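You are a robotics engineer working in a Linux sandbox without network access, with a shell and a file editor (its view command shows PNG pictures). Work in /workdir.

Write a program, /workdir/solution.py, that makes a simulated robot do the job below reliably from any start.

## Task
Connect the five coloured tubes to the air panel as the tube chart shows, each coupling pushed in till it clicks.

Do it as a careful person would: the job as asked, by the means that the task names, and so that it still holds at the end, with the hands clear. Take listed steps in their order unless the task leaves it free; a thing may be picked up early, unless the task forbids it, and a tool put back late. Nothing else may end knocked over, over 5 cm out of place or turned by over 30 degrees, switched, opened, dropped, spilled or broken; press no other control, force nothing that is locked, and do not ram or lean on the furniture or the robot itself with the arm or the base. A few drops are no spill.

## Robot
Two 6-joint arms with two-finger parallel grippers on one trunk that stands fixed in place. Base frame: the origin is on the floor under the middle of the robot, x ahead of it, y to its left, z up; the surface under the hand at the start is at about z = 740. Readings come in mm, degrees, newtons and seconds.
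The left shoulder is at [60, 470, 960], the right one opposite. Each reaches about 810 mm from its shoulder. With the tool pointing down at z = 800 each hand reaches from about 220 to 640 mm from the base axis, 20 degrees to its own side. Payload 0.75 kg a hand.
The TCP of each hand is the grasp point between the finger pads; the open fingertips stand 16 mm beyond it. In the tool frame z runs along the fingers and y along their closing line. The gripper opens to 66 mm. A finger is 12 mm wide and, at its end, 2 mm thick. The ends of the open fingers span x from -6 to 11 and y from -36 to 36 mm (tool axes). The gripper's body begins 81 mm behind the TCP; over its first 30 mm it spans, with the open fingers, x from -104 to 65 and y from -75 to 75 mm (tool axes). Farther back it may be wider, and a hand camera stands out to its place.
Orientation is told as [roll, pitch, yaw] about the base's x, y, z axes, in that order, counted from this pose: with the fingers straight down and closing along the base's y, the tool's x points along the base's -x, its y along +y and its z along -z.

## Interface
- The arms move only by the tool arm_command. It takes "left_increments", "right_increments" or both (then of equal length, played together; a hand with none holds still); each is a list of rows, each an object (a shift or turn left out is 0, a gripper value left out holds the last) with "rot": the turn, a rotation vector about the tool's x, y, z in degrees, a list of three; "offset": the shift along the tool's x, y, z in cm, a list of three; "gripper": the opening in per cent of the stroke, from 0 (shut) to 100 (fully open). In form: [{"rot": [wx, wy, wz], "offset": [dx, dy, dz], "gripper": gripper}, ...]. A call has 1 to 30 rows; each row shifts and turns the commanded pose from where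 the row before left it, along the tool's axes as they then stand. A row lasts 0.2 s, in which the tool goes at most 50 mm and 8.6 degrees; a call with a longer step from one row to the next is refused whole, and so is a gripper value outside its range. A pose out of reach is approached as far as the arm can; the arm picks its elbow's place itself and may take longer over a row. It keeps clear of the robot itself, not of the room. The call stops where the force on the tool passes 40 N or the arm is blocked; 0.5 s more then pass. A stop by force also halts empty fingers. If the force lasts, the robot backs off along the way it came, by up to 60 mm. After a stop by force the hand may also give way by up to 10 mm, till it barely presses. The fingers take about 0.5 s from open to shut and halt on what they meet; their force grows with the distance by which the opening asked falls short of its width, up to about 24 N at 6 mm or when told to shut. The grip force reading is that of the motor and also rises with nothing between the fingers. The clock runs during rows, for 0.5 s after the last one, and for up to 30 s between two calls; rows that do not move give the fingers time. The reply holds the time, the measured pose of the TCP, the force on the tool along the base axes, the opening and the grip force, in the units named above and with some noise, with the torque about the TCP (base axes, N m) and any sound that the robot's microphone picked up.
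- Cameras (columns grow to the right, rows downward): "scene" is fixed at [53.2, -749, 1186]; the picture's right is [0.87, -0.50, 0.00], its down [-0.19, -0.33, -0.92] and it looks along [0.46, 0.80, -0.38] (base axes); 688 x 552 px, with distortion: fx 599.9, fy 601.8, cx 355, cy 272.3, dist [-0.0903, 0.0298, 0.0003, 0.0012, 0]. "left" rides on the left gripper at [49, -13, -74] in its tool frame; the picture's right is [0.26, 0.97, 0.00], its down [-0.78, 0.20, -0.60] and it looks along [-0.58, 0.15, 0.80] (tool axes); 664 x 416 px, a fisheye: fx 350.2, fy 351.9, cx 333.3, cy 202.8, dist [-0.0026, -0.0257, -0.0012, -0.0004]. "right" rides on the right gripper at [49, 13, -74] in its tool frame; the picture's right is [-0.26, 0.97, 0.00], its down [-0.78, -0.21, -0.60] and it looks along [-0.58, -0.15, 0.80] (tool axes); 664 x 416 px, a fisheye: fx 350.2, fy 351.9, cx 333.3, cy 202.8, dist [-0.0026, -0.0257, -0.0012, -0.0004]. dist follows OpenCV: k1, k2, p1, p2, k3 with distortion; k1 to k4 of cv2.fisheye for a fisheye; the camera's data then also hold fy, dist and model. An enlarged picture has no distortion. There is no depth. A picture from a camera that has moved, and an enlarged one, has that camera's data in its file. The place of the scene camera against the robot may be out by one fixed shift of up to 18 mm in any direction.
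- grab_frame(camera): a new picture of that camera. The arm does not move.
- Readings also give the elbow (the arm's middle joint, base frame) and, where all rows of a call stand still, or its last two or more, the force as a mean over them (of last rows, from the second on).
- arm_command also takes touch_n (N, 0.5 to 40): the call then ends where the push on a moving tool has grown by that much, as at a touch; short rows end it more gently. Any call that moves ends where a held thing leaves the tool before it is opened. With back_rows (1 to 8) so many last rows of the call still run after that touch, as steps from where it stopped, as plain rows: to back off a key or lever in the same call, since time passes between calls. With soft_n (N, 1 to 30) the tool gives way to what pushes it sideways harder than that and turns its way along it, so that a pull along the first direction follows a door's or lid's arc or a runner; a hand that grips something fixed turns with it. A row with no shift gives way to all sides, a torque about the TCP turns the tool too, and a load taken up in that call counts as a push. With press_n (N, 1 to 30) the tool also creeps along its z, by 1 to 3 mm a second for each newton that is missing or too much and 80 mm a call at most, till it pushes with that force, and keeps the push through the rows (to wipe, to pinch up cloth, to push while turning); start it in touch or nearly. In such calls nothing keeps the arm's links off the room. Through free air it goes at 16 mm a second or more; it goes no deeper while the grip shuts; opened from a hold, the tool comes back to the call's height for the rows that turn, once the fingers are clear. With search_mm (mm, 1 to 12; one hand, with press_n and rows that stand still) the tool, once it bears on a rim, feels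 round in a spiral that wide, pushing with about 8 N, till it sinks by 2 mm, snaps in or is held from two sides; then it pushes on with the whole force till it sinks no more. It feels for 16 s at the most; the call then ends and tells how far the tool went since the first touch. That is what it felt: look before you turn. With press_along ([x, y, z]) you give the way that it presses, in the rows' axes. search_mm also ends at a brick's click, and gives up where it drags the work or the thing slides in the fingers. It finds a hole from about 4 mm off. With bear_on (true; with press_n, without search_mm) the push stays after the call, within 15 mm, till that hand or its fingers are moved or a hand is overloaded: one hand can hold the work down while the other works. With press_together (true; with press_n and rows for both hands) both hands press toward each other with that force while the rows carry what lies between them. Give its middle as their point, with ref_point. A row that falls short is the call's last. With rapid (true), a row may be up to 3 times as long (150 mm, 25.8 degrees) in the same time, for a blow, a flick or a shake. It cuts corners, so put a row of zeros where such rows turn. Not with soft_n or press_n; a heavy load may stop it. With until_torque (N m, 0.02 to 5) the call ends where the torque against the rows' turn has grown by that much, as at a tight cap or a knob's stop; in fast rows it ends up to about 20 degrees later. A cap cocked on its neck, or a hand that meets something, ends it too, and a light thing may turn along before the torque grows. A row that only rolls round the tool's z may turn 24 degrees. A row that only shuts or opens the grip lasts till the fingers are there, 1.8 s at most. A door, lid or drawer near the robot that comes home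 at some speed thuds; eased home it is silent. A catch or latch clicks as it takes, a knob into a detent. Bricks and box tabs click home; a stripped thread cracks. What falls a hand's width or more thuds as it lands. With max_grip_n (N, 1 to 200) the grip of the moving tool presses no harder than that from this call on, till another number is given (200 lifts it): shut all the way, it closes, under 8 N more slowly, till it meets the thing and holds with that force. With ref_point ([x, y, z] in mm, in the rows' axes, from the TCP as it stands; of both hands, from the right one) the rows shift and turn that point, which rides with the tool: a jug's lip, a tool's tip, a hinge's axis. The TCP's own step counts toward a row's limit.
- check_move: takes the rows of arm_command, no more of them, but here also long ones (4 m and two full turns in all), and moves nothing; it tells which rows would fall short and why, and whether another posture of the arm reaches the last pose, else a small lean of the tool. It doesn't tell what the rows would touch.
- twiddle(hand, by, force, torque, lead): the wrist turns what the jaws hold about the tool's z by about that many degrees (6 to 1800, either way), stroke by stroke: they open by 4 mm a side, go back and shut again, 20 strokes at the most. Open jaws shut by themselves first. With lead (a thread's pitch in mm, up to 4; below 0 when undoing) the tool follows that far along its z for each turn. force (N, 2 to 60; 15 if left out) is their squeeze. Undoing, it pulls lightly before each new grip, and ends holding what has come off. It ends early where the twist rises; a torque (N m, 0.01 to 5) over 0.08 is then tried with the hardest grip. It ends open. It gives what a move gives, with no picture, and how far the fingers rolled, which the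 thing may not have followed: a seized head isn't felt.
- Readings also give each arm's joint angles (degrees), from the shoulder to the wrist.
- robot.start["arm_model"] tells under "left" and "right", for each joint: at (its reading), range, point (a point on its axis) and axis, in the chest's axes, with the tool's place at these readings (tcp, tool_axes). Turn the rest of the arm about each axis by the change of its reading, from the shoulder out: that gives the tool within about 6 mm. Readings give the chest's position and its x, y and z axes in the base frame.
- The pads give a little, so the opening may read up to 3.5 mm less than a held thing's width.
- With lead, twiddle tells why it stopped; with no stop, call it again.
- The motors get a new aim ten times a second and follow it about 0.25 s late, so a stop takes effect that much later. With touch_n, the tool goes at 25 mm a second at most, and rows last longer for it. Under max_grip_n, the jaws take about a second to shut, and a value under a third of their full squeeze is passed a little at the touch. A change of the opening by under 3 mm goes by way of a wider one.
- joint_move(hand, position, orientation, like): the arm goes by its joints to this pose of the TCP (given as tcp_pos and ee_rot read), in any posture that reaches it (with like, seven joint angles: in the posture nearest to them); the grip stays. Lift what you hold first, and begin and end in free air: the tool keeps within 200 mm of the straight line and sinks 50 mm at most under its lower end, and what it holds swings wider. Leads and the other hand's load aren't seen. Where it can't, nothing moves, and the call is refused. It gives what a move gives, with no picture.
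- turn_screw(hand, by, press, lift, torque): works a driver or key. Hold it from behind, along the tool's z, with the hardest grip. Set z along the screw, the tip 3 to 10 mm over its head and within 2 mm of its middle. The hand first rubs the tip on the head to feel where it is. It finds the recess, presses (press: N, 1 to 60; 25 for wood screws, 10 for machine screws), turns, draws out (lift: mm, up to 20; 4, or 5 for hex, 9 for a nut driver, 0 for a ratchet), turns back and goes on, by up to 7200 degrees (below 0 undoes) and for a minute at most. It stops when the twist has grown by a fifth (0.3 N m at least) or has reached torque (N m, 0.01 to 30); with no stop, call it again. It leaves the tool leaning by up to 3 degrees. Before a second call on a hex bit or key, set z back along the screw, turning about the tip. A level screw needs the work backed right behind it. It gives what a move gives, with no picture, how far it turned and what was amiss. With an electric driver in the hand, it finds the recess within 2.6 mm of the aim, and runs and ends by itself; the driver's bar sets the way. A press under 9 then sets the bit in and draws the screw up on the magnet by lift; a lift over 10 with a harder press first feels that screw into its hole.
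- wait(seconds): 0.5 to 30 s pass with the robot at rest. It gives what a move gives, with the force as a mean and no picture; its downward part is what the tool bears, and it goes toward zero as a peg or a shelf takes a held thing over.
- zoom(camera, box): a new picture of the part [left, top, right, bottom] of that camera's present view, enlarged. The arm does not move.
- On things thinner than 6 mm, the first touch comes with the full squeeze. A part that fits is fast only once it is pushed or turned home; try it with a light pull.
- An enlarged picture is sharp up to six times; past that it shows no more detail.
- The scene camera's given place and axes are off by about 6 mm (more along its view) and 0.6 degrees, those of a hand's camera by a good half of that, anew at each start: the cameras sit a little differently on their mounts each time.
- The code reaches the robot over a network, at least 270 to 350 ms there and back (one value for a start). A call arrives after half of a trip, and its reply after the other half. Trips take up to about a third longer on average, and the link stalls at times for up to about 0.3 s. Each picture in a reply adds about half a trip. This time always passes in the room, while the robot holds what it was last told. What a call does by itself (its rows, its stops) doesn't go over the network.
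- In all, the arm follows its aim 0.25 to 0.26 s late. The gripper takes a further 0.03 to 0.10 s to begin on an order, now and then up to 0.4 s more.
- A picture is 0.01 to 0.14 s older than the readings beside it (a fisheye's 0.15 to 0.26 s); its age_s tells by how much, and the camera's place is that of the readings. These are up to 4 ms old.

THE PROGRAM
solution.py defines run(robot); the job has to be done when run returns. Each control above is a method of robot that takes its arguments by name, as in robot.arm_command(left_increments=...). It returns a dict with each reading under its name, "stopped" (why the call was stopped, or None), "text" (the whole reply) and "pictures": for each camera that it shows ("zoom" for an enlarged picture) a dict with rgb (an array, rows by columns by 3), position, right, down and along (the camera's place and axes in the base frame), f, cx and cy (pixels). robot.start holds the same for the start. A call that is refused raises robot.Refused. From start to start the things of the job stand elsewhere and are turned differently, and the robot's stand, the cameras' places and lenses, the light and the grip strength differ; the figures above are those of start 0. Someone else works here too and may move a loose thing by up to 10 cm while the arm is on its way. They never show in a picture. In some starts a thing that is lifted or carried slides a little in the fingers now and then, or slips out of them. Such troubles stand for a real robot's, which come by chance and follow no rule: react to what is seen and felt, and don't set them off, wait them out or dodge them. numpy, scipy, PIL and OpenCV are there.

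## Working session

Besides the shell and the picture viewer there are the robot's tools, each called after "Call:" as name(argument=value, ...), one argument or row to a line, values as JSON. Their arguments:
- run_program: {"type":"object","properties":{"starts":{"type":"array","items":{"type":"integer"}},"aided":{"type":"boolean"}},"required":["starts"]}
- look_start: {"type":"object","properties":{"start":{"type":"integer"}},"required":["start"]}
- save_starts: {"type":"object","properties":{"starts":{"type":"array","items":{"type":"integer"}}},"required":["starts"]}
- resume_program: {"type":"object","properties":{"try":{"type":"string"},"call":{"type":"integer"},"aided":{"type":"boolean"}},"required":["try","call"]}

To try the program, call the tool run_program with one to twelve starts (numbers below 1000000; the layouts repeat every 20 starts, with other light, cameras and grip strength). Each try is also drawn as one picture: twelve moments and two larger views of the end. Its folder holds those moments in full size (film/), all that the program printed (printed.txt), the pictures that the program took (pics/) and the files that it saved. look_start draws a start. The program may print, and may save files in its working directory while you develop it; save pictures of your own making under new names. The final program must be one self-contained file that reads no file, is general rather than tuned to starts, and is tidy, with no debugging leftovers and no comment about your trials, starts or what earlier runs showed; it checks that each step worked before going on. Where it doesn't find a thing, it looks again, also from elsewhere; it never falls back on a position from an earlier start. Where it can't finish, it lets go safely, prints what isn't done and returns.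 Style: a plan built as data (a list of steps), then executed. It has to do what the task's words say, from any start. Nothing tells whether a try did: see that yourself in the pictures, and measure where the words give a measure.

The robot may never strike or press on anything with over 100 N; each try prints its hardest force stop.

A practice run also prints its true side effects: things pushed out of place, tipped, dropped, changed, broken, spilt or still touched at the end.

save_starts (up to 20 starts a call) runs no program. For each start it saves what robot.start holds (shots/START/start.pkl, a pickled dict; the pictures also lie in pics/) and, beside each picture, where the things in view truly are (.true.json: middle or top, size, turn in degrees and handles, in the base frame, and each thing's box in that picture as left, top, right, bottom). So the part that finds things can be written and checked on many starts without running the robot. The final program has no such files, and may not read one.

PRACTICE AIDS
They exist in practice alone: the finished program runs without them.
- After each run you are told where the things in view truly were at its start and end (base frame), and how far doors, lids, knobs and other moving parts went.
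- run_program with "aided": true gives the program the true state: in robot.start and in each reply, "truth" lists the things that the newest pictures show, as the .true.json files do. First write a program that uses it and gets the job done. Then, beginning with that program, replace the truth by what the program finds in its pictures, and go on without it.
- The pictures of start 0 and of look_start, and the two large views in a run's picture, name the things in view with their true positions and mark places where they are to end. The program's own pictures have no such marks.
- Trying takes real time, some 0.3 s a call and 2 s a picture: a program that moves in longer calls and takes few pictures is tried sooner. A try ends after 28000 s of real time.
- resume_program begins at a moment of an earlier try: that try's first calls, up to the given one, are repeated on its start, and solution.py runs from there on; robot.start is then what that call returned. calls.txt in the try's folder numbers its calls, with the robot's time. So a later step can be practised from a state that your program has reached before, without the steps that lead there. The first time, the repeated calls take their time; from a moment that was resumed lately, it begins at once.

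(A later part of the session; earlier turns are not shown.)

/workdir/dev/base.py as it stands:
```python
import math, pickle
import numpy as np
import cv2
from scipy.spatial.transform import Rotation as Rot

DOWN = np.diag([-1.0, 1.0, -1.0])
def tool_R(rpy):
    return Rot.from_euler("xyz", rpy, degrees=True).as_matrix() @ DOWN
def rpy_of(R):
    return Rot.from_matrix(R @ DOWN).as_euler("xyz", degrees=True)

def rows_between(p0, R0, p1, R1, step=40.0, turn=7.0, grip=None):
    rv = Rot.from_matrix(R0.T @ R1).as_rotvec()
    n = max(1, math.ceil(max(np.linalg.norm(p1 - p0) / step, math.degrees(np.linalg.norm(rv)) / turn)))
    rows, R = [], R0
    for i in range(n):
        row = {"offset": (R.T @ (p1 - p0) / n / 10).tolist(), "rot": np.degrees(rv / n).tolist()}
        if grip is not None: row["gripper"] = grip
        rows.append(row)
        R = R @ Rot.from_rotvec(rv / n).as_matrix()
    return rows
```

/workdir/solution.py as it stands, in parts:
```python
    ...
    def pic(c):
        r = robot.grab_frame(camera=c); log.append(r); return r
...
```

Call:
run_program(
  starts=[0],
  aided=true,
)

```text
start 0: the program ran to its end; ended at 23 s after 20 calls; force stops 0; side effects: none; picture: runs/002_start0/film.png
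truly, at the start (base frame, mm): blue tube middle [387.0, 95.0, 744.0]; blue coupling middle [491.0, 128.0, 748.0], turned -94.0 degrees; blue coupling middle [485.0, 48.0, 748.0], turned -94.0 degrees; yellow tube middle [300.0, -130.0, 745.0]; yellow coupling middle [383.0, -56.0, 748.0], turned -70.0 degrees; yellow coupling middle [409.0, -136.0, 749.0], turned -72.0 degrees; green tube middle [402.0, 328.0, 744.0]; green coupling middle [509.0, 308.0, 748.0], turned -122.0 degrees; green coupling middle [466.0, 240.0, 748.0], turned -122.0 degrees; red tube middle [333.0, -274.0, 744.0]; red coupling middle [440.0, -295.0, 748.0], turned -123.0 degrees; red coupling middle [397.0, -362.0, 748.0], turned -123.0 degrees; black tube middle [394.0, -121.0, 744.0]; black coupling middle [497.0, -86.0, 748.0], turned -93.0 degrees; black coupling middle [494.0, -166.0, 748.0], turned -93.0 degrees
truly, at the end (base frame, mm): blue tube middle [387.0, 95.0, 744.0]; blue coupling middle [491.0, 128.0, 748.0], turned -94.0 degrees; blue coupling middle [485.0, 48.0, 748.0], turned -94.0 degrees; yellow tube middle [300.0, -130.0, 745.0]; yellow coupling middle [383.0, -56.0, 748.0], turned -70.0 degrees; yellow coupling middle [409.0, -136.0, 749.0], turned -72.0 degrees; green tube middle [402.0, 328.0, 744.0]; green coupling middle [509.0, 308.0, 748.0], turned -122.0 degrees; green coupling middle [466.0, 240.0, 748.0], turned -122.0 degrees; red tube middle [333.0, -274.0, 744.0]; red coupling middle [440.0, -295.0, 748.0], turned -123.0 degrees; red coupling middle [397.0, -362.0, 748.0], turned -123.0 degrees; black tube middle [394.0, -121.0, 744.0]; black coupling middle [497.0, -86.0, 748.0], turned -93.0 degrees; black coupling middle [494.0, -166.0, 748.0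], turned -93.0 degrees; tube chart middle [806.0, -18.0, 903.0], turned -96.0 degrees
-0.1, 0.1, 960.0]
chest axes: [[1.0, 0.0, 0.0], [0.0, 1.0, 0.0], [0.0, 0.0, 1.0]]
dict_keys(['stopped', 'text', 't', 'left_tcp_pos', 'left_ee_rot', 'left_contact_force', 'left_wrist_torque', 'left_grip_width', 'left_grasp_force', 'left_joint angles', 'left_elbow', 'right_tcp_pos', 'right_ee_rot', 'right_contact_force', 'right_wrist_torque', 'right_grip_width', 'right_grasp_force', 'right_joint angles', 'right_elbow', "left joints allow a turn about the tool's z of", 'chest position', 'chest axes', 'truth', 'pictures'])
taken
dict_keys(['stopped', 'text', 'taken', 'truth', 'pictures'])
t: 4.0
left_tcp_pos: [418.8, 102.0, 901.6]
left_ee_rot: [0.1, 0.3, 0.2]
left_contact_force: [-3.2, 3.4, -0.3]
left_mean force: [-3.55, 3.52, 0.28]
left_wrist_torque: [0.1, 0.02, -0.02]
left_grip_width: 65.9
left_grasp_force: 0.1
left_joint angles: [45.7, 35.5, 0.0, 67.6, 0.1, 77.2, 45.8]
left_elbow: [215.9, 311.1, 1169.9]
right_tcp_pos: [353.1, -223.0, 1065.9]
right_ee_rot: [-0.6, 0.7, 0.2]
right_contact_force: [0.7, 0.2, 0.7]
right_mean force: [1.03, 0.78, 1.12]
right_wrist_torque: [-0.02, 0.05, 0.0]
right_grip_width: 65.9
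right_grasp_force: 0.1
right_joint angles: [40.2, 5.3, 0.0, 82.4, 0.0, 93.3, 39.9]
right_elbow: [126.2, -413.9, 1253.1]
left joints allow a turn about the tool's z of: [220.0, -130.0]
chest position: [-0.1, 0.1, 960.0]
chest axes: [[1.0, 0.0, 0.0], [0.0, 1.0, 0.0], [0.0, 0.0, 1.0]]
[419.2, 101.6, 901.6] [0.0, 0.2, 0.2]
go left [470. 100. 830.] [0, 0, 0] -> [467.0, 101.1, 831.8] [0.2, 0.5, 0.2] [-4.3, 4.4, 0.5] None [] 6.9
go left [490. 128. 790.] [0, 0, 0] -> [491.2, 124.8, 796.6] [-0.5, -0.2, 0.3] [1.1, 0.5, 0.8] None [] 8.7
3.16 times; it has an f, cx and cy of its own
{'position': array([442. , 112.1, 870.1]), 'right': array([-0.2617,  0.9651, -0.0104]), 'down': array([0.7719, 0.2157, 0.5982]), 'along': array([ 0.5796,  0.1485, -0.8013]), 'f': 1105.8, 'cx': 336.3, 'cy': 290.3, 'age_s': 0.218} (664, 664, 3)
go left [490. 128. 800.] [0, -30, 0] -> [487.6, 128.7, 789.5] [0.6, -28.7, 0.2] [2.4, -4.3, -2.5] None [] 11.7
go left [420.   0. 830.] [0, -30, 0] -> [417.6, -1.3, 832.7] [0.0, -29.9, -0.3] [-2.7, 5.4, 0.2] None [] 14.0
go left [420. 200. 900.] [0, 0, 0] -> [422.0, 198.7, 893.2] [-0.1, 0.4, 0.0] [4.4, -2.6, -1.0] None [] 16.6
go right [ 450. -150.  860.] [0, 0, 0] -> [447.0, -150.7, 861.0] [-0.5, 0.5, 0.1] [-4.0, -3.0, 0.1] None [] 18.7
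go right [ 480. -150.  800.] [0, -20, 0] -> [482.4, -148.6, 805.0] [0.3, -20.2, -0.4] [0.1, 0.7, 2.6] None [] 20.8
```

```bash
cd /workdir; ls runs/002_start0 runs/002_start0/*/; cat runs/002_start0/calls.txt | cut -c1-200 | head -30; head -3 runs/002_start0/printed.txt
python3 -c "
import cv2, numpy as np, glob
f=sorted(glob.glob('runs/002_start0/pics/*.png')); print(f)
ims=[cv2.imread(x) for x in f if ('left' in x or 'right' in x) and '000' not in x and 'zoom' not in x]
print(len(ims))
while len(ims)%2: ims.append(ims[0]*0)
cv2.imwrite('v/a.png',np.vstack([np.hstack(ims[i:i+2]) for i in range(0,len(ims),2)]))
"
```

```text
runs/002_start0:
calls.txt
film
film.png
log.pkl
pics
printed.txt
solution.py

runs/002_start0/film/:
00_0s.png
01_0s.png
02_5s.png
03_5s.png
04_5s.png
05_12s.png
06_12s.png
07_19s.png
08_19s.png
09_19s.png
10_23s.png
11_23s.png

runs/002_start0/pics/:
000_left.json
000_left.png
000_right.json
000_right.png
000_scene.json
000_scene.png
002_left.json
002_left.png
007_left.json
007_left.png
009_left.json
009_left.png
010_zoom.json
010_zoom.png
013_left.json
013_left.png
015_left.json
015_left.png
019_right.json
019_right.png
021_right.json
021_right.png
022_zoom.json
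022_zoom.png
023_zoom.json
023_zoom.png
1 1.9 s arm_command
2 2.4 s grab_frame
3 4.0 s arm_command
4 5.4 s arm_command
5 6.9 s arm_command
6 7.3 s grab_frame
7 8.7 s arm_command
8 9.1 s grab_frame
9 9.6 s zoom
10 11.7 s arm_command
11 12.1 s grab_frame
12 14.0 s arm_command
13 14.3 s grab_frame
14 16.6 s arm_command
15 18.7 s arm_command
16 19.1 s grab_frame
17 20.8 s arm_command
18 21.3 s grab_frame
19 21.9 s zoom
20 22.4 s zoom
go left [420. 100. 900.] [0, 0, 0] -> [418.2, 102.9, 901.9] [0.3, 0.4, 0.3] [-2.9, 4.2, -0.5] None [] 1.9
t: 1.9
left_tcp_pos: [418.2, 102.9, 901.9]
['runs/002_start0/pics/000_left.png', 'runs/002_start0/pics/000_right.png', 'runs/002_start0/pics/000_scene.png', 'runs/002_start0/pics/002_left.png', 'runs/002_start0/pics/007_left.png', 'runs/002_start0/pics/009_left.png', 'runs/002_start0/pics/010_zoom.png', 'runs/002_start0/pics/013_left.png', 'runs/002_start0/pics/015_left.png', 'runs/002_start0/pics/019_right.png', 'runs/002_start0/pics/021_right.png', 'runs/002_start0/pics/022_zoom.png', 'runs/002_start0/pics/023_zoom.png']
7
```

View /workdir/v/a.png

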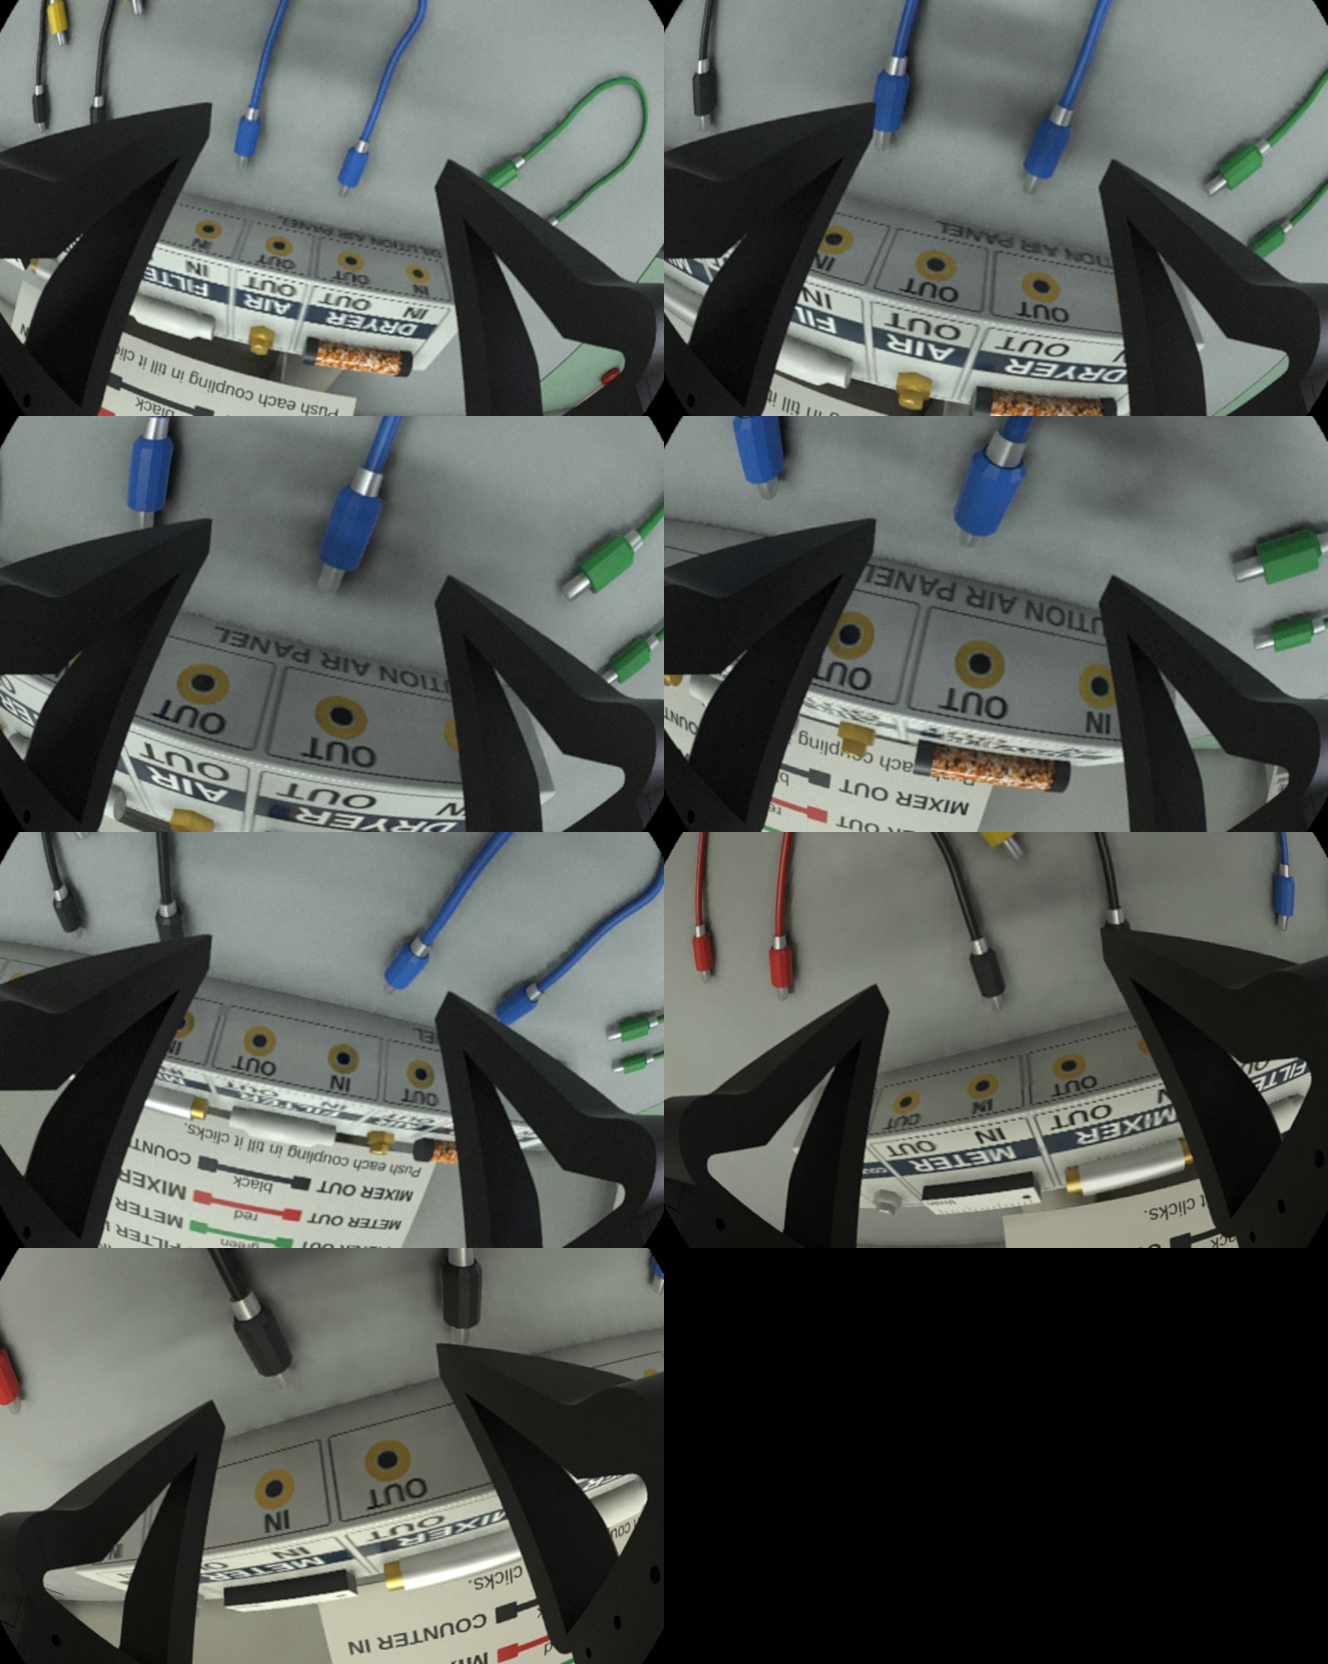

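```bash
cd /workdir; python3 -c "
import cv2, numpy as np, glob
ims=[cv2.imread('runs/002_start0/pics/%s_zoom.png'%x) for x in ['010','022','023']]
print([i.shape for i in ims])
ims=[cv2.resize(i,(600,600)) for i in ims]
cv2.imwrite('v/a.png',np.hstack(ims))
import pickle
L=pickle.load(open('runs/002_start0/log.pkl','rb'))
for r in L:
    if r.get('truth'): print(len(r['truth']), list(r['pictures']), [t['name'] for t in r['truth']][:3] if isinstance(r['truth'],list) else r['truth'].keys())
print(L[1]['truth'])
print(L[0]['truth'])
"; grep -o 'tube chart[^}]*' -r shots/*/pics/*.true.json | head -3
```

```text
[(664, 664, 3), (548, 688, 3), (548, 688, 3)]
16 [] ['blue tube', 'blue coupling', 'blue coupling']
16 ['left'] ['blue tube', 'blue coupling', 'blue coupling']
16 [] ['blue tube', 'blue coupling', 'blue coupling']
16 ['left'] ['blue tube', 'blue coupling', 'blue coupling']
16 [] ['blue tube', 'blue coupling', 'blue coupling']
16 ['left'] ['blue tube', 'blue coupling', 'blue coupling']
16 ['zoom'] ['blue tube', 'blue coupling', 'blue coupling']
16 [] ['blue tube', 'blue coupling', 'blue coupling']
16 ['left'] ['blue tube', 'blue coupling', 'blue coupling']
16 [] ['blue tube', 'blue coupling', 'blue coupling']
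16 ['left'] ['blue tube', 'blue coupling', 'blue coupling']
16 [] ['blue tube', 'blue coupling', 'blue coupling']
16 [] ['blue tube', 'blue coupling', 'blue coupling']
16 ['right'] ['blue tube', 'blue coupling', 'blue coupling']
16 [] ['blue tube', 'blue coupling', 'blue coupling']
16 ['right'] ['blue tube', 'blue coupling', 'blue coupling']
16 ['zoom'] ['blue tube', 'blue coupling', 'blue coupling']
16 ['zoom'] ['blue tube', 'blue coupling', 'blue coupling']
[{'name': 'blue tube', 'centre': [387.0, 95.0, 744.0], 'corners': [[329.0, 71.0, 743.0], [463.0, 49.0, 748.0], [468.0, 129.0, 748.0], [342.0, 127.0, 743.0]], 'top_z': 748.0}, {'name': 'blue coupling', 'centre': [491.0, 128.0, 748.0], 'size': [16.0, 16.0, 49.0], 'yaw': -94.0, 'tilt': 90, 'foot_top_z': [740.0, 756.0]}, {'name': 'blue coupling', 'centre': [485.0, 48.0, 748.0], 'size': [16.0, 16.0, 49.0], 'yaw': -94.0, 'tilt': 90, 'foot_top_z': [740.0, 756.0]}, {'name': 'yellow tube', 'centre': [300.0, -130.0, 745.0], 'corners': [[245.0, -107.0, 743.0], [257.0, -174.0, 743.0], [388.0, -143.0, 750.0], [362.0, -64.0, 748.0]], 'top_z': 750.0}, {'name': 'yellow coupling', 'centre': [383.0, -56.0, 748.0], 'size': [16.0, 16.0, 49.0], 'yaw': -70.0, 'tilt': 90, 'foot_top_z': [740.0, 756.0]}, {'name': 'yellow coupling', 'centre': [409.0, -136.0, 749.0], 'size': [16.0, 16.0, 49.0], 'yaw': -72.0, 'tilt': 87, 'foot_top_z': [739.0, 758.0]}, {'name': 'green tube', 'centre': [402.0, 328.0, 744.0], 'corners': [[342.0, 335.0, 743.0], [447.0, 252.0, 748.0], [490.0, 320.0, 748.0], [377.0, 380.0, 743.0]], 'top_z': 748.0}, {'name': 'green coupling', 'centre': [509.0, 308.0, 748.0], 'size': [16.0, 16.0, 49.0], 'yaw': -122.0, 'tilt': 90, 'foot_top_z': [740.0, 756.0]}, {'name': 'green coupling', 'centre': [466.0, 240.0, 748.0], 'size': [16.0,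 16.0, 49.0], 'yaw': -122.0, 'tilt': 90, 'foot_top_z': [740.0, 756.0]}, {'name': 'red tube', 'centre': [333.0, -274.0, 744.0], 'corners': [[275.0, -274.0, 743.0], [378.0, -350.0, 748.0], [421.0, -283.0, 748.0], [309.0, -223.0, 743.0]], 'top_z': 748.0}, {'name': 'red coupling', 'centre': [440.0, -295.0, 748.0], 'size': [16.0, 16.0, 49.0], 'yaw': -123.0, 'tilt': 90, 'foot_top_z': [740.0, 756.0]}, {'name': 'red coupling', 'centre': [397.0, -362.0, 748.0], 'size': [16.0, 16.0, 49.0], 'yaw': -123.0, 'tilt': 90, 'foot_top_z': [740.0, 756.0]}, {'name': 'black tube', 'centre': [394.0, -121.0, 744.0], 'corners': [[339.0, -145.0, 743.0], [471.0, -165.0, 748.0], [475.0, -85.0, 748.0], [347.0, -88.0, 743.0]], 'top_z': 748.0}, {'name': 'black coupling', 'centre': [497.0, -86.0, 748.0], 'size': [16.0, 16.0, 49.0], 'yaw': -93.0, 'tilt': 90, 'foot_top_z': [740.0, 756.0]}, {'name': 'black coupling', 'centre': [494.0, -166.0, 748.0], 'size': [16.0, 16.0, 49.0], 'yaw': -93.0, 'tilt': 90, 'foot_top_z': [740.0, 756.0]}, {'name': 'tube chart', 'centre': [806.0, -18.0, 903.0], 'size': [420.0, 193.0, 325.0], 'yaw': -96.0, 'tilt': 0, 'foot_top_z': [740.0, 1065.0]}]
[{'name': 'blue tube', 'centre': [387.0, 95.0, 744.0], 'corners': [[329.0, 71.0, 743.0], [463.0, 49.0, 748.0], [468.0, 129.0, 748.0], [342.0, 127.0, 743.0]], 'top_z': 748.0}, {'name': 'blue coupling', 'centre': [491.0, 128.0, 748.0], 'size': [16.0, 16.0, 49.0], 'yaw': -94.0, 'tilt': 90, 'foot_top_z': [740.0, 756.0]}, {'name': 'blue coupling', 'centre': [485.0, 48.0, 748.0], 'size': [16.0, 16.0, 49.0], 'yaw': -94.0, 'tilt': 90, 'foot_top_z': [740.0, 756.0]}, {'name': 'yellow tube', 'centre': [300.0, -130.0, 745.0], 'corners': [[245.0, -107.0, 743.0], [257.0, -174.0, 743.0], [388.0, -143.0, 750.0], [362.0, -64.0, 748.0]], 'top_z': 750.0},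 {'name': 'yellow coupling', 'centre': [383.0, -56.0, 748.0], 'size': [16.0, 16.0, 49.0], 'yaw': -70.0, 'tilt': 90, 'foot_top_z': [740.0, 756.0]}, {'name': 'yellow coupling', 'centre': [409.0, -136.0, 749.0], 'size': [16.0, 16.0, 49.0], 'yaw': -72.0, 'tilt': 87, 'foot_top_z': [739.0, 758.0]}, {'name': 'green tube', 'centre': [402.0, 328.0, 744.0], 'corners': [[342.0, 335.0, 743.0], [447.0, 252.0, 748.0], [490.0, 320.0, 748.0], [377.0, 380.0, 743.0]], 'top_z': 748.0}, {'name': 'green coupling', 'centre': [509.0, 308.0, 748.0], 'size': [16.0, 16.0, 49.0], 'yaw': -122.0, 'tilt': 90, 'foot_top_z': [740.0, 756.0]}, {'name': 'green coupling', 'centre': [466.0, 240.0, 748.0], 'size': [16.0, 16.0, 49.0], 'yaw': -122.0, 'tilt': 90, 'foot_top_z': [740.0, 756.0]}, {'name': 'red tube', 'centre': [333.0, -274.0, 744.0], 'corners': [[275.0, -274.0, 743.0], [378.0, -350.0, 748.0], [421.0, -283.0, 748.0], [309.0, -223.0, 743.0]], 'top_z': 748.0}, {'name': 'red coupling', 'centre': [440.0, -295.0, 748.0], 'size': [16.0, 16.0, 49.0], 'yaw': -123.0, 'tilt': 90, 'foot_top_z': [740.0, 756.0]}, {'name': 'red coupling', 'centre': [397.0, -362.0, 748.0], 'size': [16.0, 16.0, 49.0], 'yaw': -123.0, 'tilt': 90, 'foot_top_z': [740.0, 756.0]}, {'name': 'black tube', 'centre': [394.0, -121.0, 744.0], 'corners': [[339.0, -145.0, 743.0], [471.0, -165.0, 748.0], [475.0, -85.0, 748.0], [347.0, -88.0, 743.0]], 'top_z': 748.0}, {'name': 'black coupling', 'centre': [497.0, -86.0, 748.0], 'size': [16.0, 16.0, 49.0], 'yaw': -93.0, 'tilt': 90, 'foot_top_z': [740.0, 756.0]}, {'name': 'black coupling', 'centre': [494.0, -166.0, 748.0], 'size': [16.0, 16.0, 49.0], 'yaw': -93.0, 'tilt': 90, 'foot_top_z': [740.0, 756.0]}, {'name': 'tube chart', 'centre': [806.0, -18.0, 903.0], 'size': [420.0, 193.0, 325.0], 'yaw':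 -96.0, 'tilt': 0, 'foot_top_z': [740.0, 1065.0]}]
shots/15/pics/000_left.true.json:tube chart", "centre": [748.0, 44.0, 903.0], "size": [420.0, 193.0, 325.0], "yaw": -81.0, "tilt": 0, "foot_top_z": [740.0, 1065.0], "box": [45, 230, 363, 489]
shots/15/pics/000_right.true.json:tube chart", "centre": [748.0, 44.0, 903.0], "size": [420.0, 193.0, 325.0], "yaw": -81.0, "tilt": 0, "foot_top_z": [740.0, 1065.0], "box": [373, 239, 622, 522]
shots/15/pics/000_scene.true.json:tube chart", "centre": [748.0, 44.0, 903.0], "size": [420.0, 193.0, 325.0], "yaw": -81.0, "tilt": 0, "foot_top_z": [740.0, 1065.0], "box": [-5, 103, 245, 372]
```

View /workdir/v/a.png

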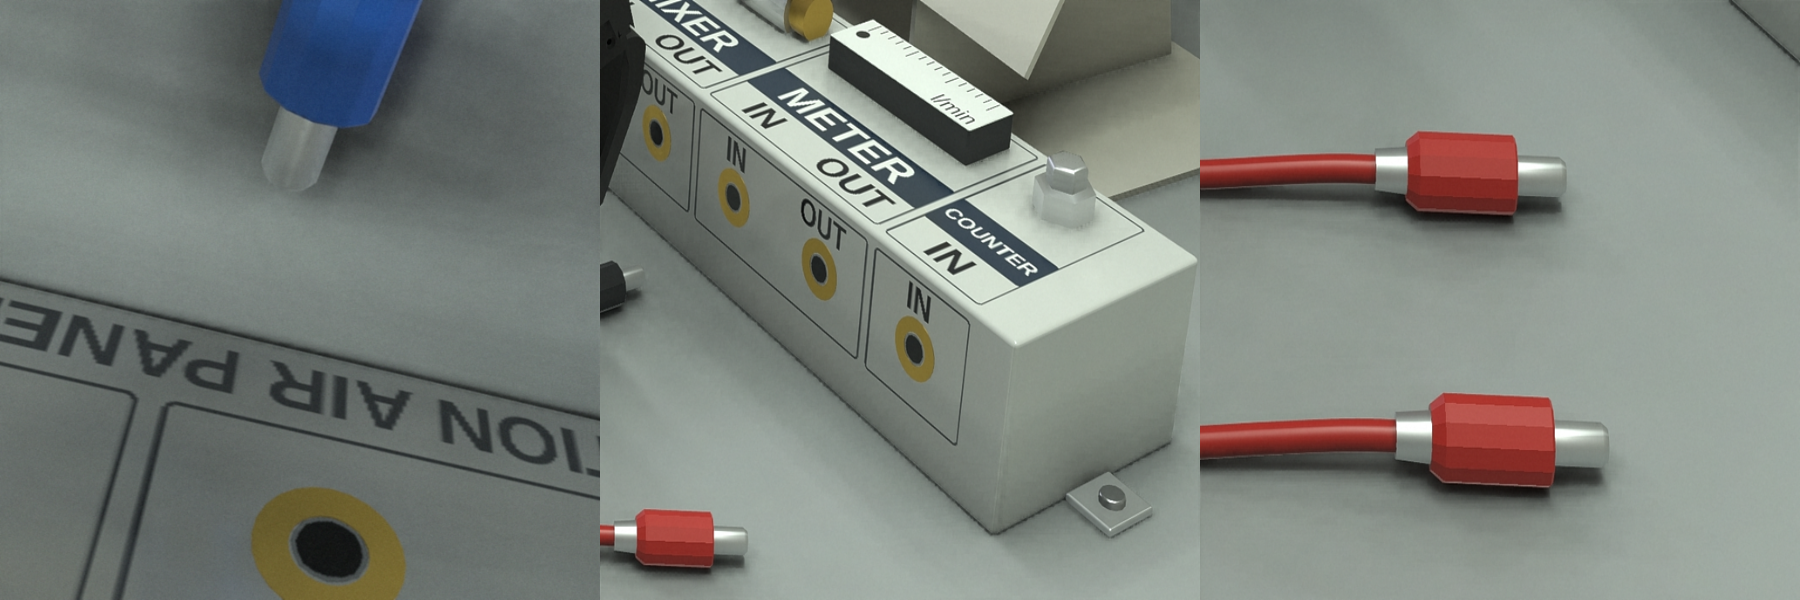

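```bash
cd /workdir; cat > dev/cam.py <<'EOF'
class Camera:
    """A picture with its lens and its pose (R: columns right, down, along; p: place)."""

    def __init__(self, pic):
        self.rgb = np.ascontiguousarray(pic["rgb"])
        self.p = np.array(pic["position"], float)
        self.R = Rot.from_matrix(np.array([pic["right"], pic["down"], pic["along"]], float).T).as_matrix()
        self.f = np.array([pic["f"], pic.get("fy", pic["f"])], float)
        self.c = np.array([pic["cx"], pic["cy"]], float)
        self.model = pic.get("model")
        self.dist = np.array(pic.get("dist", np.zeros(5)), float)

    def pixels(self, q):
        x, y, z = q[..., 0], q[..., 1], q[..., 2]
        k = self.dist
        if self.model == "fisheye":
            r = np.hypot(x, y) + 1e-9
            t = np.minimum(np.arctan2(r, z), 1.45)
            t2 = t * t
            s = t * (1 + t2 * (k[0] + t2 * (k[1] + t2 * (k[2] + t2 * k[3])))) / r
            u, v = x * s, y * s
        else:
            z = np.maximum(z, 1e-3)
            x, y = x / z, y / z
            r2 = np.minimum(x * x + y * y, 1.5)
            s = 1 + r2 * (k[0] + r2 * (k[1] + r2 * k[4]))
            u = x * s + 2 * k[2] * x * y + k[3] * (r2 + 2 * x * x)
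            v = y * s + k[2] * (r2 + 2 * y * y) + 2 * k[3] * x * y
        return np.stack([u, v], -1) * self.f + self.c

    def project(self, P):
        return self.pixels((np.asarray(P, float) - self.p) @ self.R)

    def rays(self, uv):
        uv = np.asarray(uv, float).reshape(-1, 1, 2)
        K = np.array([[self.f[0], 0, self.c[0]], [0, self.f[1], self.c[1]], [0, 0, 1]])
        if self.model == "fisheye":
            n = cv2.fisheye.undistortPoints(uv, K, self.dist[:4])
        else:
            n = cv2.undistortPoints(uv, K, self.dist)
        d = np.c_[n.reshape(-1, 2), np.ones(len(n))]
        return d / np.linalg.norm(d, axis=1, keepdims=True) @ self.R.T

    def on_level(self, uv, z):
        d = self.rays(uv)
        return self.p + d * ((z - self.p[2]) / d[:, 2:3])
EOF
cat > dev/t1.py <<'EOF'
exec(open('dev/base.py').read()); exec(open('dev/cam.py').read())
L=pickle.load(open('runs/002_start0/log.pkl','rb'))
S=pickle.load(open('shots/0/start.pkl','rb'))
truth=L[0]['truth']
pics=[S['pictures'][c] for c in ('left','right')]+[p for r in L for c,p in r['pictures'].items() if c!='zoom']
out=[]
for p in pics:
    c=Camera(p); im=c.rgb[...,::-1].copy()
    for t in truth:
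        if 'coupling' in t['name']:
            a=np.radians(t['yaw']+90); d=np.array([np.cos(a),np.sin(a),0]); P=np.array(t['centre'])
            uv=c.project([P-24.5*d,P+24.5*d]).round().astype(int)
            cv2.line(im,tuple(uv[0]),tuple(uv[1]),(255,0,255),1)
    out.append(im)
out=out[:2]+out[3:5]+out[7:9]
cv2.imwrite('v/a.png',np.vstack([np.hstack(out[i:i+2]) for i in range(0,len(out),2)]))
EOF
python3 dev/t1.py
```

```text
(no output)
```

View /workdir/v/a.png

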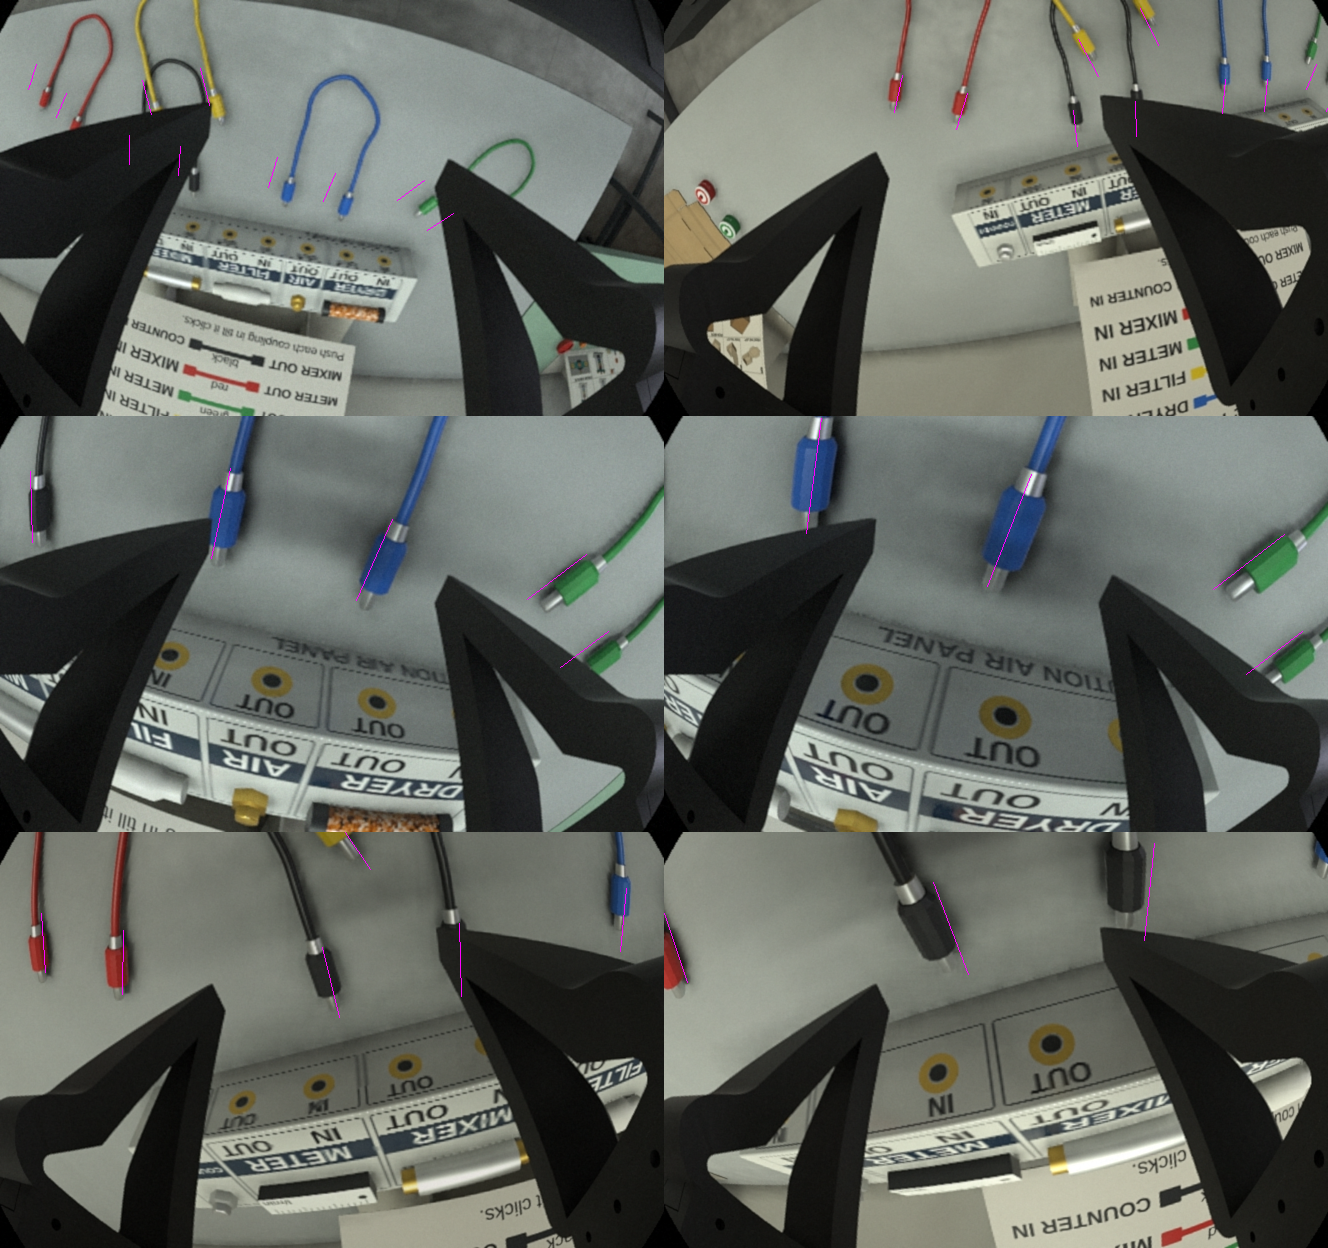

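```bash
cd /workdir; cat > dev/t2.py <<'EOF'
exec(open('dev/base.py').read()); exec(open('dev/cam.py').read())
from scipy.optimize import least_squares
L=pickle.load(open('runs/002_start0/log.pkl','rb'))
z=Camera(L[-2]['pictures']['zoom']); print(z.p,z.R[:,2],z.f,z.c)
s=np.array([688/600,548/600])
def px(x,y): return np.array([x-600,y])*s
b=z.on_level([px(993,533),px(610,192),px(1173,442)],740); print(b)
u=b[1]-b[0]; u/=np.linalg.norm(u); n=np.array([u[1],-u[0],0]); print('u',u,'n',n, 'depth',(b[2]-b[0])@n)
def onface(uv):
    d=z.rays(uv); t=((b[0]-z.p)@n)/(d@n); P=z.p+d*t[:,None]; return np.c_[(P-b[0])@u,P[:,2]-740], P
print(onface([px(914,349),px(819,269),px(733,197),px(656,133),px(1012,345)]))
EOF
python3 dev/t2.py
```

```text
[  53.2 -749.  1186. ] [ 0.46058299  0.80159964 -0.38118412] [2234. 2234.] [-242.3  -95.1]
[[ 540.83760876 -346.75145039  740.        ]
 [ 538.0703586  -111.35653873  740.        ]
 [ 635.54787554 -348.80930156  740.        ]]
u [-0.01175497  0.99993091  0.        ] n [0.99993091 0.01175497 0.        ] depth 94.67953308921594
(array([[ 45.58412209,  37.77314481],
       [ 98.31216712,  38.29984209],
       [151.44801561,  38.67711631],
       [204.12473258,  38.87288083],
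       [  1.05058561,  63.91323478]]), array([[ 540.301769  , -301.1704778 ,  777.77314481],
       [ 539.68195267, -248.44607585,  778.29984209],
       [ 539.05734263, -195.31389862,  778.67711631],
       [ 538.43812966, -142.64082119,  778.87288083],
       [ 540.82525917, -345.70093737,  803.91323478]]))
```

```bash
cd /workdir; cat > dev/exp_head.py <<'EOF'

class X:
    def __init__(s, robot):
        s.robot = robot; s.log = []; st = robot.start; s.last = st
        s.cmd = {h: (np.array(st[h + "_tcp_pos"]), tool_R(st[h + "_ee_rot"])) for h in ("left", "right")}
    def show(s, tag, h, r):
        print(f"{tag:10s} t={r['t']:.1f} cmd={np.round(s.cmd[h][0],1)} {np.round(rpy_of(s.cmd[h][1]),1)} pos={r[h+'_tcp_pos']} {r[h+'_ee_rot']} F={r[h+'_contact_force']} w={r[h+'_grip_width']} g={r[h+'_grasp_force']} stop={r['stopped']}",
              [l for l in r['text'].split('\n') if not l.startswith(('left','right','chest','t:'))])
    def raw(s, h, rows, tag="raw", **kw):
        r = s.robot.arm_command(**{h + "_increments": rows}, **kw); s.last = r; s.log.append((tag, r)); s.show(tag, h, r); return r
    def go(s, h, p, rpy=None, grip=None, step=40, tag="go", **kw):
        p = np.array(p, float); R = s.cmd[h][1] if rpy is None else (tool_R(rpy) if np.ndim(rpy) == 1 else rpy)
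        rows = rows_between(*s.cmd[h], p, R, step=step, grip=grip); s.cmd[h] = (p, R)
        return s.raw(h, rows, tag, **kw)
    def pic(s, c, tag="pic"):
        r = s.robot.grab_frame(camera=c); s.log.append((tag, r)); return r
    def zoom(s, c, box, tag="zoom"):
        r = s.robot.zoom(camera=c, box=box); s.log.append((tag, r)); return r
    def save(s): pickle.dump(s.log, open("log.pkl", "wb"))
    def truth(s, name):
        return [(t["centre"], t["yaw"] + 90, t["tilt"]) for t in s.last["truth"] if t["name"] == name]
EOF
cat dev/base.py dev/exp_head.py > solution.py; cat >> solution.py <<'EOF'

def run(robot):
    x = X(robot)
    for b in ([315,220,430,312],[380,255,495,347],[430,290,545,382],[490,330,605,422],[300,280,415,372],[375,400,490,492],[230,240,345,332]):
        x.zoom("scene", b, "scenezoom")
    h = "left"
    pit = -25
    R = tool_R([0, pit, -4])
    c = np.array([491, 128, 748.0]) - 2 * np.array([1, 0, 0])
    tcp = c - 9 * R[:, 2]
    x.go(h, tcp + [0, 0, 60], R, grip=70)
    for i in range(3): x.raw(h, [{}] * 2, "still")
    robot.wait(seconds=3); x.raw(h, [{}] * 2, "still")
    p0 = x.cmd[h][0].copy()
    for d in ([1,0,0],[2,0,0],[3,0,0],[2,0,0],[1,0,0],[0,0,0],[-1,0,0],[-1,1,0],[-1,2,0],[-1,1,0],[-1,0,0],[-1,-1,0],[-1,-1,1],[-1,-1,2],[-1,-1,1],[-1,-1,0],[-1,-1,-1]):
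        x.go(h, p0 + d, tag="small")
    x.pic(h)
    x.go(h, tcp + [0, 0, 15]); x.pic(h)
    x.go(h, tcp + [0, 0, -15], step=5, touch_n=4, tag="touch")
    x.raw(h, [{}] * 2, "still")
    x.pic(h)
    x.raw(h, [{"gripper": 0}], "shut")
    x.raw(h, [{}] * 2, "still")
    print(x.truth("blue coupling"))
    x.pic(h)
    x.raw(h, [{"offset": (R.T @ [0, 0, 1.5]).tolist()}] * 2, "lift")
    print(x.truth("blue coupling"))
    x.pic(h); x.zoom(h, [230, 30, 430, 230])
    x.raw(h, [{"offset": (R.T @ [1.0, 0, 0]).tolist()}] * 2, "fwd")
    print(x.truth("blue coupling"))
    x.pic(h); x.pic("scene")
    x.zoom("scene", [270, 220, 385, 312])
    x.save()
EOF
```

```text
(no output)
```

Call:
run_program(
  starts=[0],
  aided=true,
)

```text
start 0: the program ran to its end; ended at 49 s after 46 calls; force stops 0; side effects: al blue tube a is still touched; picture: runs/003_start0/film.png
truly, at the start (base frame, mm): blue tube middle [387.0, 95.0, 744.0]; blue coupling middle [491.0, 128.0, 748.0], turned -94.0 degrees; blue coupling middle [485.0, 48.0, 748.0], turned -94.0 degrees; yellow tube middle [300.0, -130.0, 745.0]; yellow coupling middle [383.0, -56.0, 748.0], turned -70.0 degrees; yellow coupling middle [409.0, -136.0, 749.0], turned -72.0 degrees; green tube middle [402.0, 328.0, 744.0]; green coupling middle [509.0, 308.0, 748.0], turned -122.0 degrees; green coupling middle [466.0, 240.0, 748.0], turned -122.0 degrees; red tube middle [333.0, -274.0, 744.0]; red coupling middle [440.0, -295.0, 748.0], turned -123.0 degrees; red coupling middle [397.0, -362.0, 748.0], turned -123.0 degrees; black tube middle [394.0, -121.0, 744.0]; black coupling middle [497.0, -86.0, 748.0], turned -93.0 degrees; black coupling middle [494.0, -166.0, 748.0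], turned -93.0 degrees
truly, at the end (base frame, mm): blue tube middle [400.0, 101.0, 756.0]; blue coupling middle [510.0, 130.0, 781.0], turned -93.0 degrees; blue coupling middle [490.0, 42.0, 748.0], turned -99.0 degrees; yellow tube middle [300.0, -130.0, 745.0]; yellow coupling middle [383.0, -56.0, 748.0], turned -70.0 degrees; yellow coupling middle [409.0, -136.0, 749.0], turned -72.0 degrees; green tube middle [402.0, 328.0, 744.0]; green coupling middle [509.0, 308.0, 748.0], turned -122.0 degrees; green coupling middle [466.0, 240.0, 748.0], turned -122.0 degrees; red tube middle [333.0, -274.0, 744.0]; red coupling middle [440.0, -295.0, 748.0], turned -123.0 degrees; red coupling middle [397.0, -362.0, 748.0], turned -123.0 degrees; black tube middle [394.0, -121.0, 744.0]; black coupling middle [497.0, -86.0, 748.0], turned -93.0 degrees; black coupling middle [494.0, -166.0, 748.0], turned -93.0 degrees; tube chart middle [806.0, -18.0, 903.0], turned -96.0 degrees
0 g=0.0 stop=None []
small      t=28.5 cmd=[484.2 127.3 816.2] [  0. -25.  -4.] pos=[483.8, 128.4, 815.0] [-0.1, -24.5, -3.8] F=[-0.1, 0.1, -0.2] w=46.0 g=0.1 stop=None []
small      t=29.7 cmd=[484.2 127.3 817.2] [  0. -25.  -4.] pos=[483.0, 127.1, 814.9] [-0.2, -24.5, -3.8] F=[-1.2, 0.5, 0.3] w=46.0 g=0.1 stop=None []
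small      t=30.8 cmd=[484.2 127.3 818.2] [  0. -25.  -4.] pos=[483.0, 127.2, 814.9] [-0.1, -24.5, -3.8] F=[0.4, 0.9, -0.2] w=46.0 g=0.0 stop=None []
small      t=31.8 cmd=[484.2 127.3 817.2] [  0. -25.  -4.] pos=[483.0, 127.2, 815.0] [-0.1, -24.5, -3.8] F=[0.7, -1.0, 0.9] w=46.0 g=0.1 stop=None []
small      t=32.9 cmd=[484.2 127.3 816.2] [  0. -25.  -4.] pos=[482.9, 127.1, 815.0] [-0.1, -24.5, -3.8] F=[0.6, 0.6, 1.2] w=46.0 g=0.0 stop=None []
small      t=34.0 cmd=[484.2 127.3 815.2] [  0. -25.  -4.] pos=[483.0, 127.2, 815.0] [-0.1, -24.5, -3.8] F=[-0.2, 0.2, 0.1] w=46.0 g=0.1 stop=None []
go         t=35.8 cmd=[485.2 128.3 771.2] [  0. -25.  -4.] pos=[485.3, 124.8, 777.0] [-0.6, -25.0, -3.6] F=[0.6, -0.2, 1.2] w=46.0 g=0.1 stop=None []
touch      t=38.3 cmd=[485.2 128.3 741.2] [  0. -25.  -4.] pos=[484.3, 125.7, 759.4] [0.0, -24.8, -4.5] F=[0.3, 0.1, 2.4] w=46.0 g=0.2 stop=stopped in row 5 (left hand): the force on the tool changed by as much as was asked; the commanded pose now lies on the row's line, as far along as the tool got ["stopped in row 5 (left hand): the force on the tool changed by as much as was asked; the commanded pose now lies on the row's line, as far along as the tool got"]
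still      t=39.5 cmd=[485.2 128.3 741.2] [  0. -25.  -4.] pos=[484.3, 125.7, 759.5] [-0.1, -24.7, -4.3] F=[0.2, 0.1, 0.3] w=46.0 g=0.0 stop=None []
shut       t=41.3 cmd=[485.2 128.3 741.2] [  0. -25.  -4.] pos=[484.2, 125.6, 759.2] [-0.3, -24.7, -4.1] F=[2.1, -2.2, 1.0] w=14.8 g=24.2 stop=None []
still      t=42.7 cmd=[485.2 128.3 741.2] [  0. -25.  -4.] pos=[484.2, 125.6, 759.2] [-0.4, -24.8, -4.1] F=[2.5, -1.9, 1.0] w=14.8 g=24.3 stop=None []
[([491.0, 129.0, 748.0], -3.0, 91), ([485.0, 48.0, 748.0], -4.0, 90)]
lift       t=44.6 cmd=[485.2 128.3 741.2] [  0. -25.  -4.] pos=[482.6, 127.0, 780.1] [0.1, -24.3, -4.4] F=[3.3, -3.6, -3.2] w=14.8 g=24.3 stop=None []
[([489.0, 130.0, 769.0], -3.0, 91), ([485.0, 47.0, 748.0], -4.0, 90)]
fwd        t=47.0 cmd=[485.2 128.3 741.2] [  0. -25.  -4.] pos=[501.9, 127.1, 792.3] [-0.5, -24.9, -4.0] F=[-3.6, 3.5, 0.6] w=14.8 g=23.9 stop=None []
[([509.0, 130.0, 781.0], -3.0, 91), ([490.0, 42.0, 748.0], -9.0, 90)]
```

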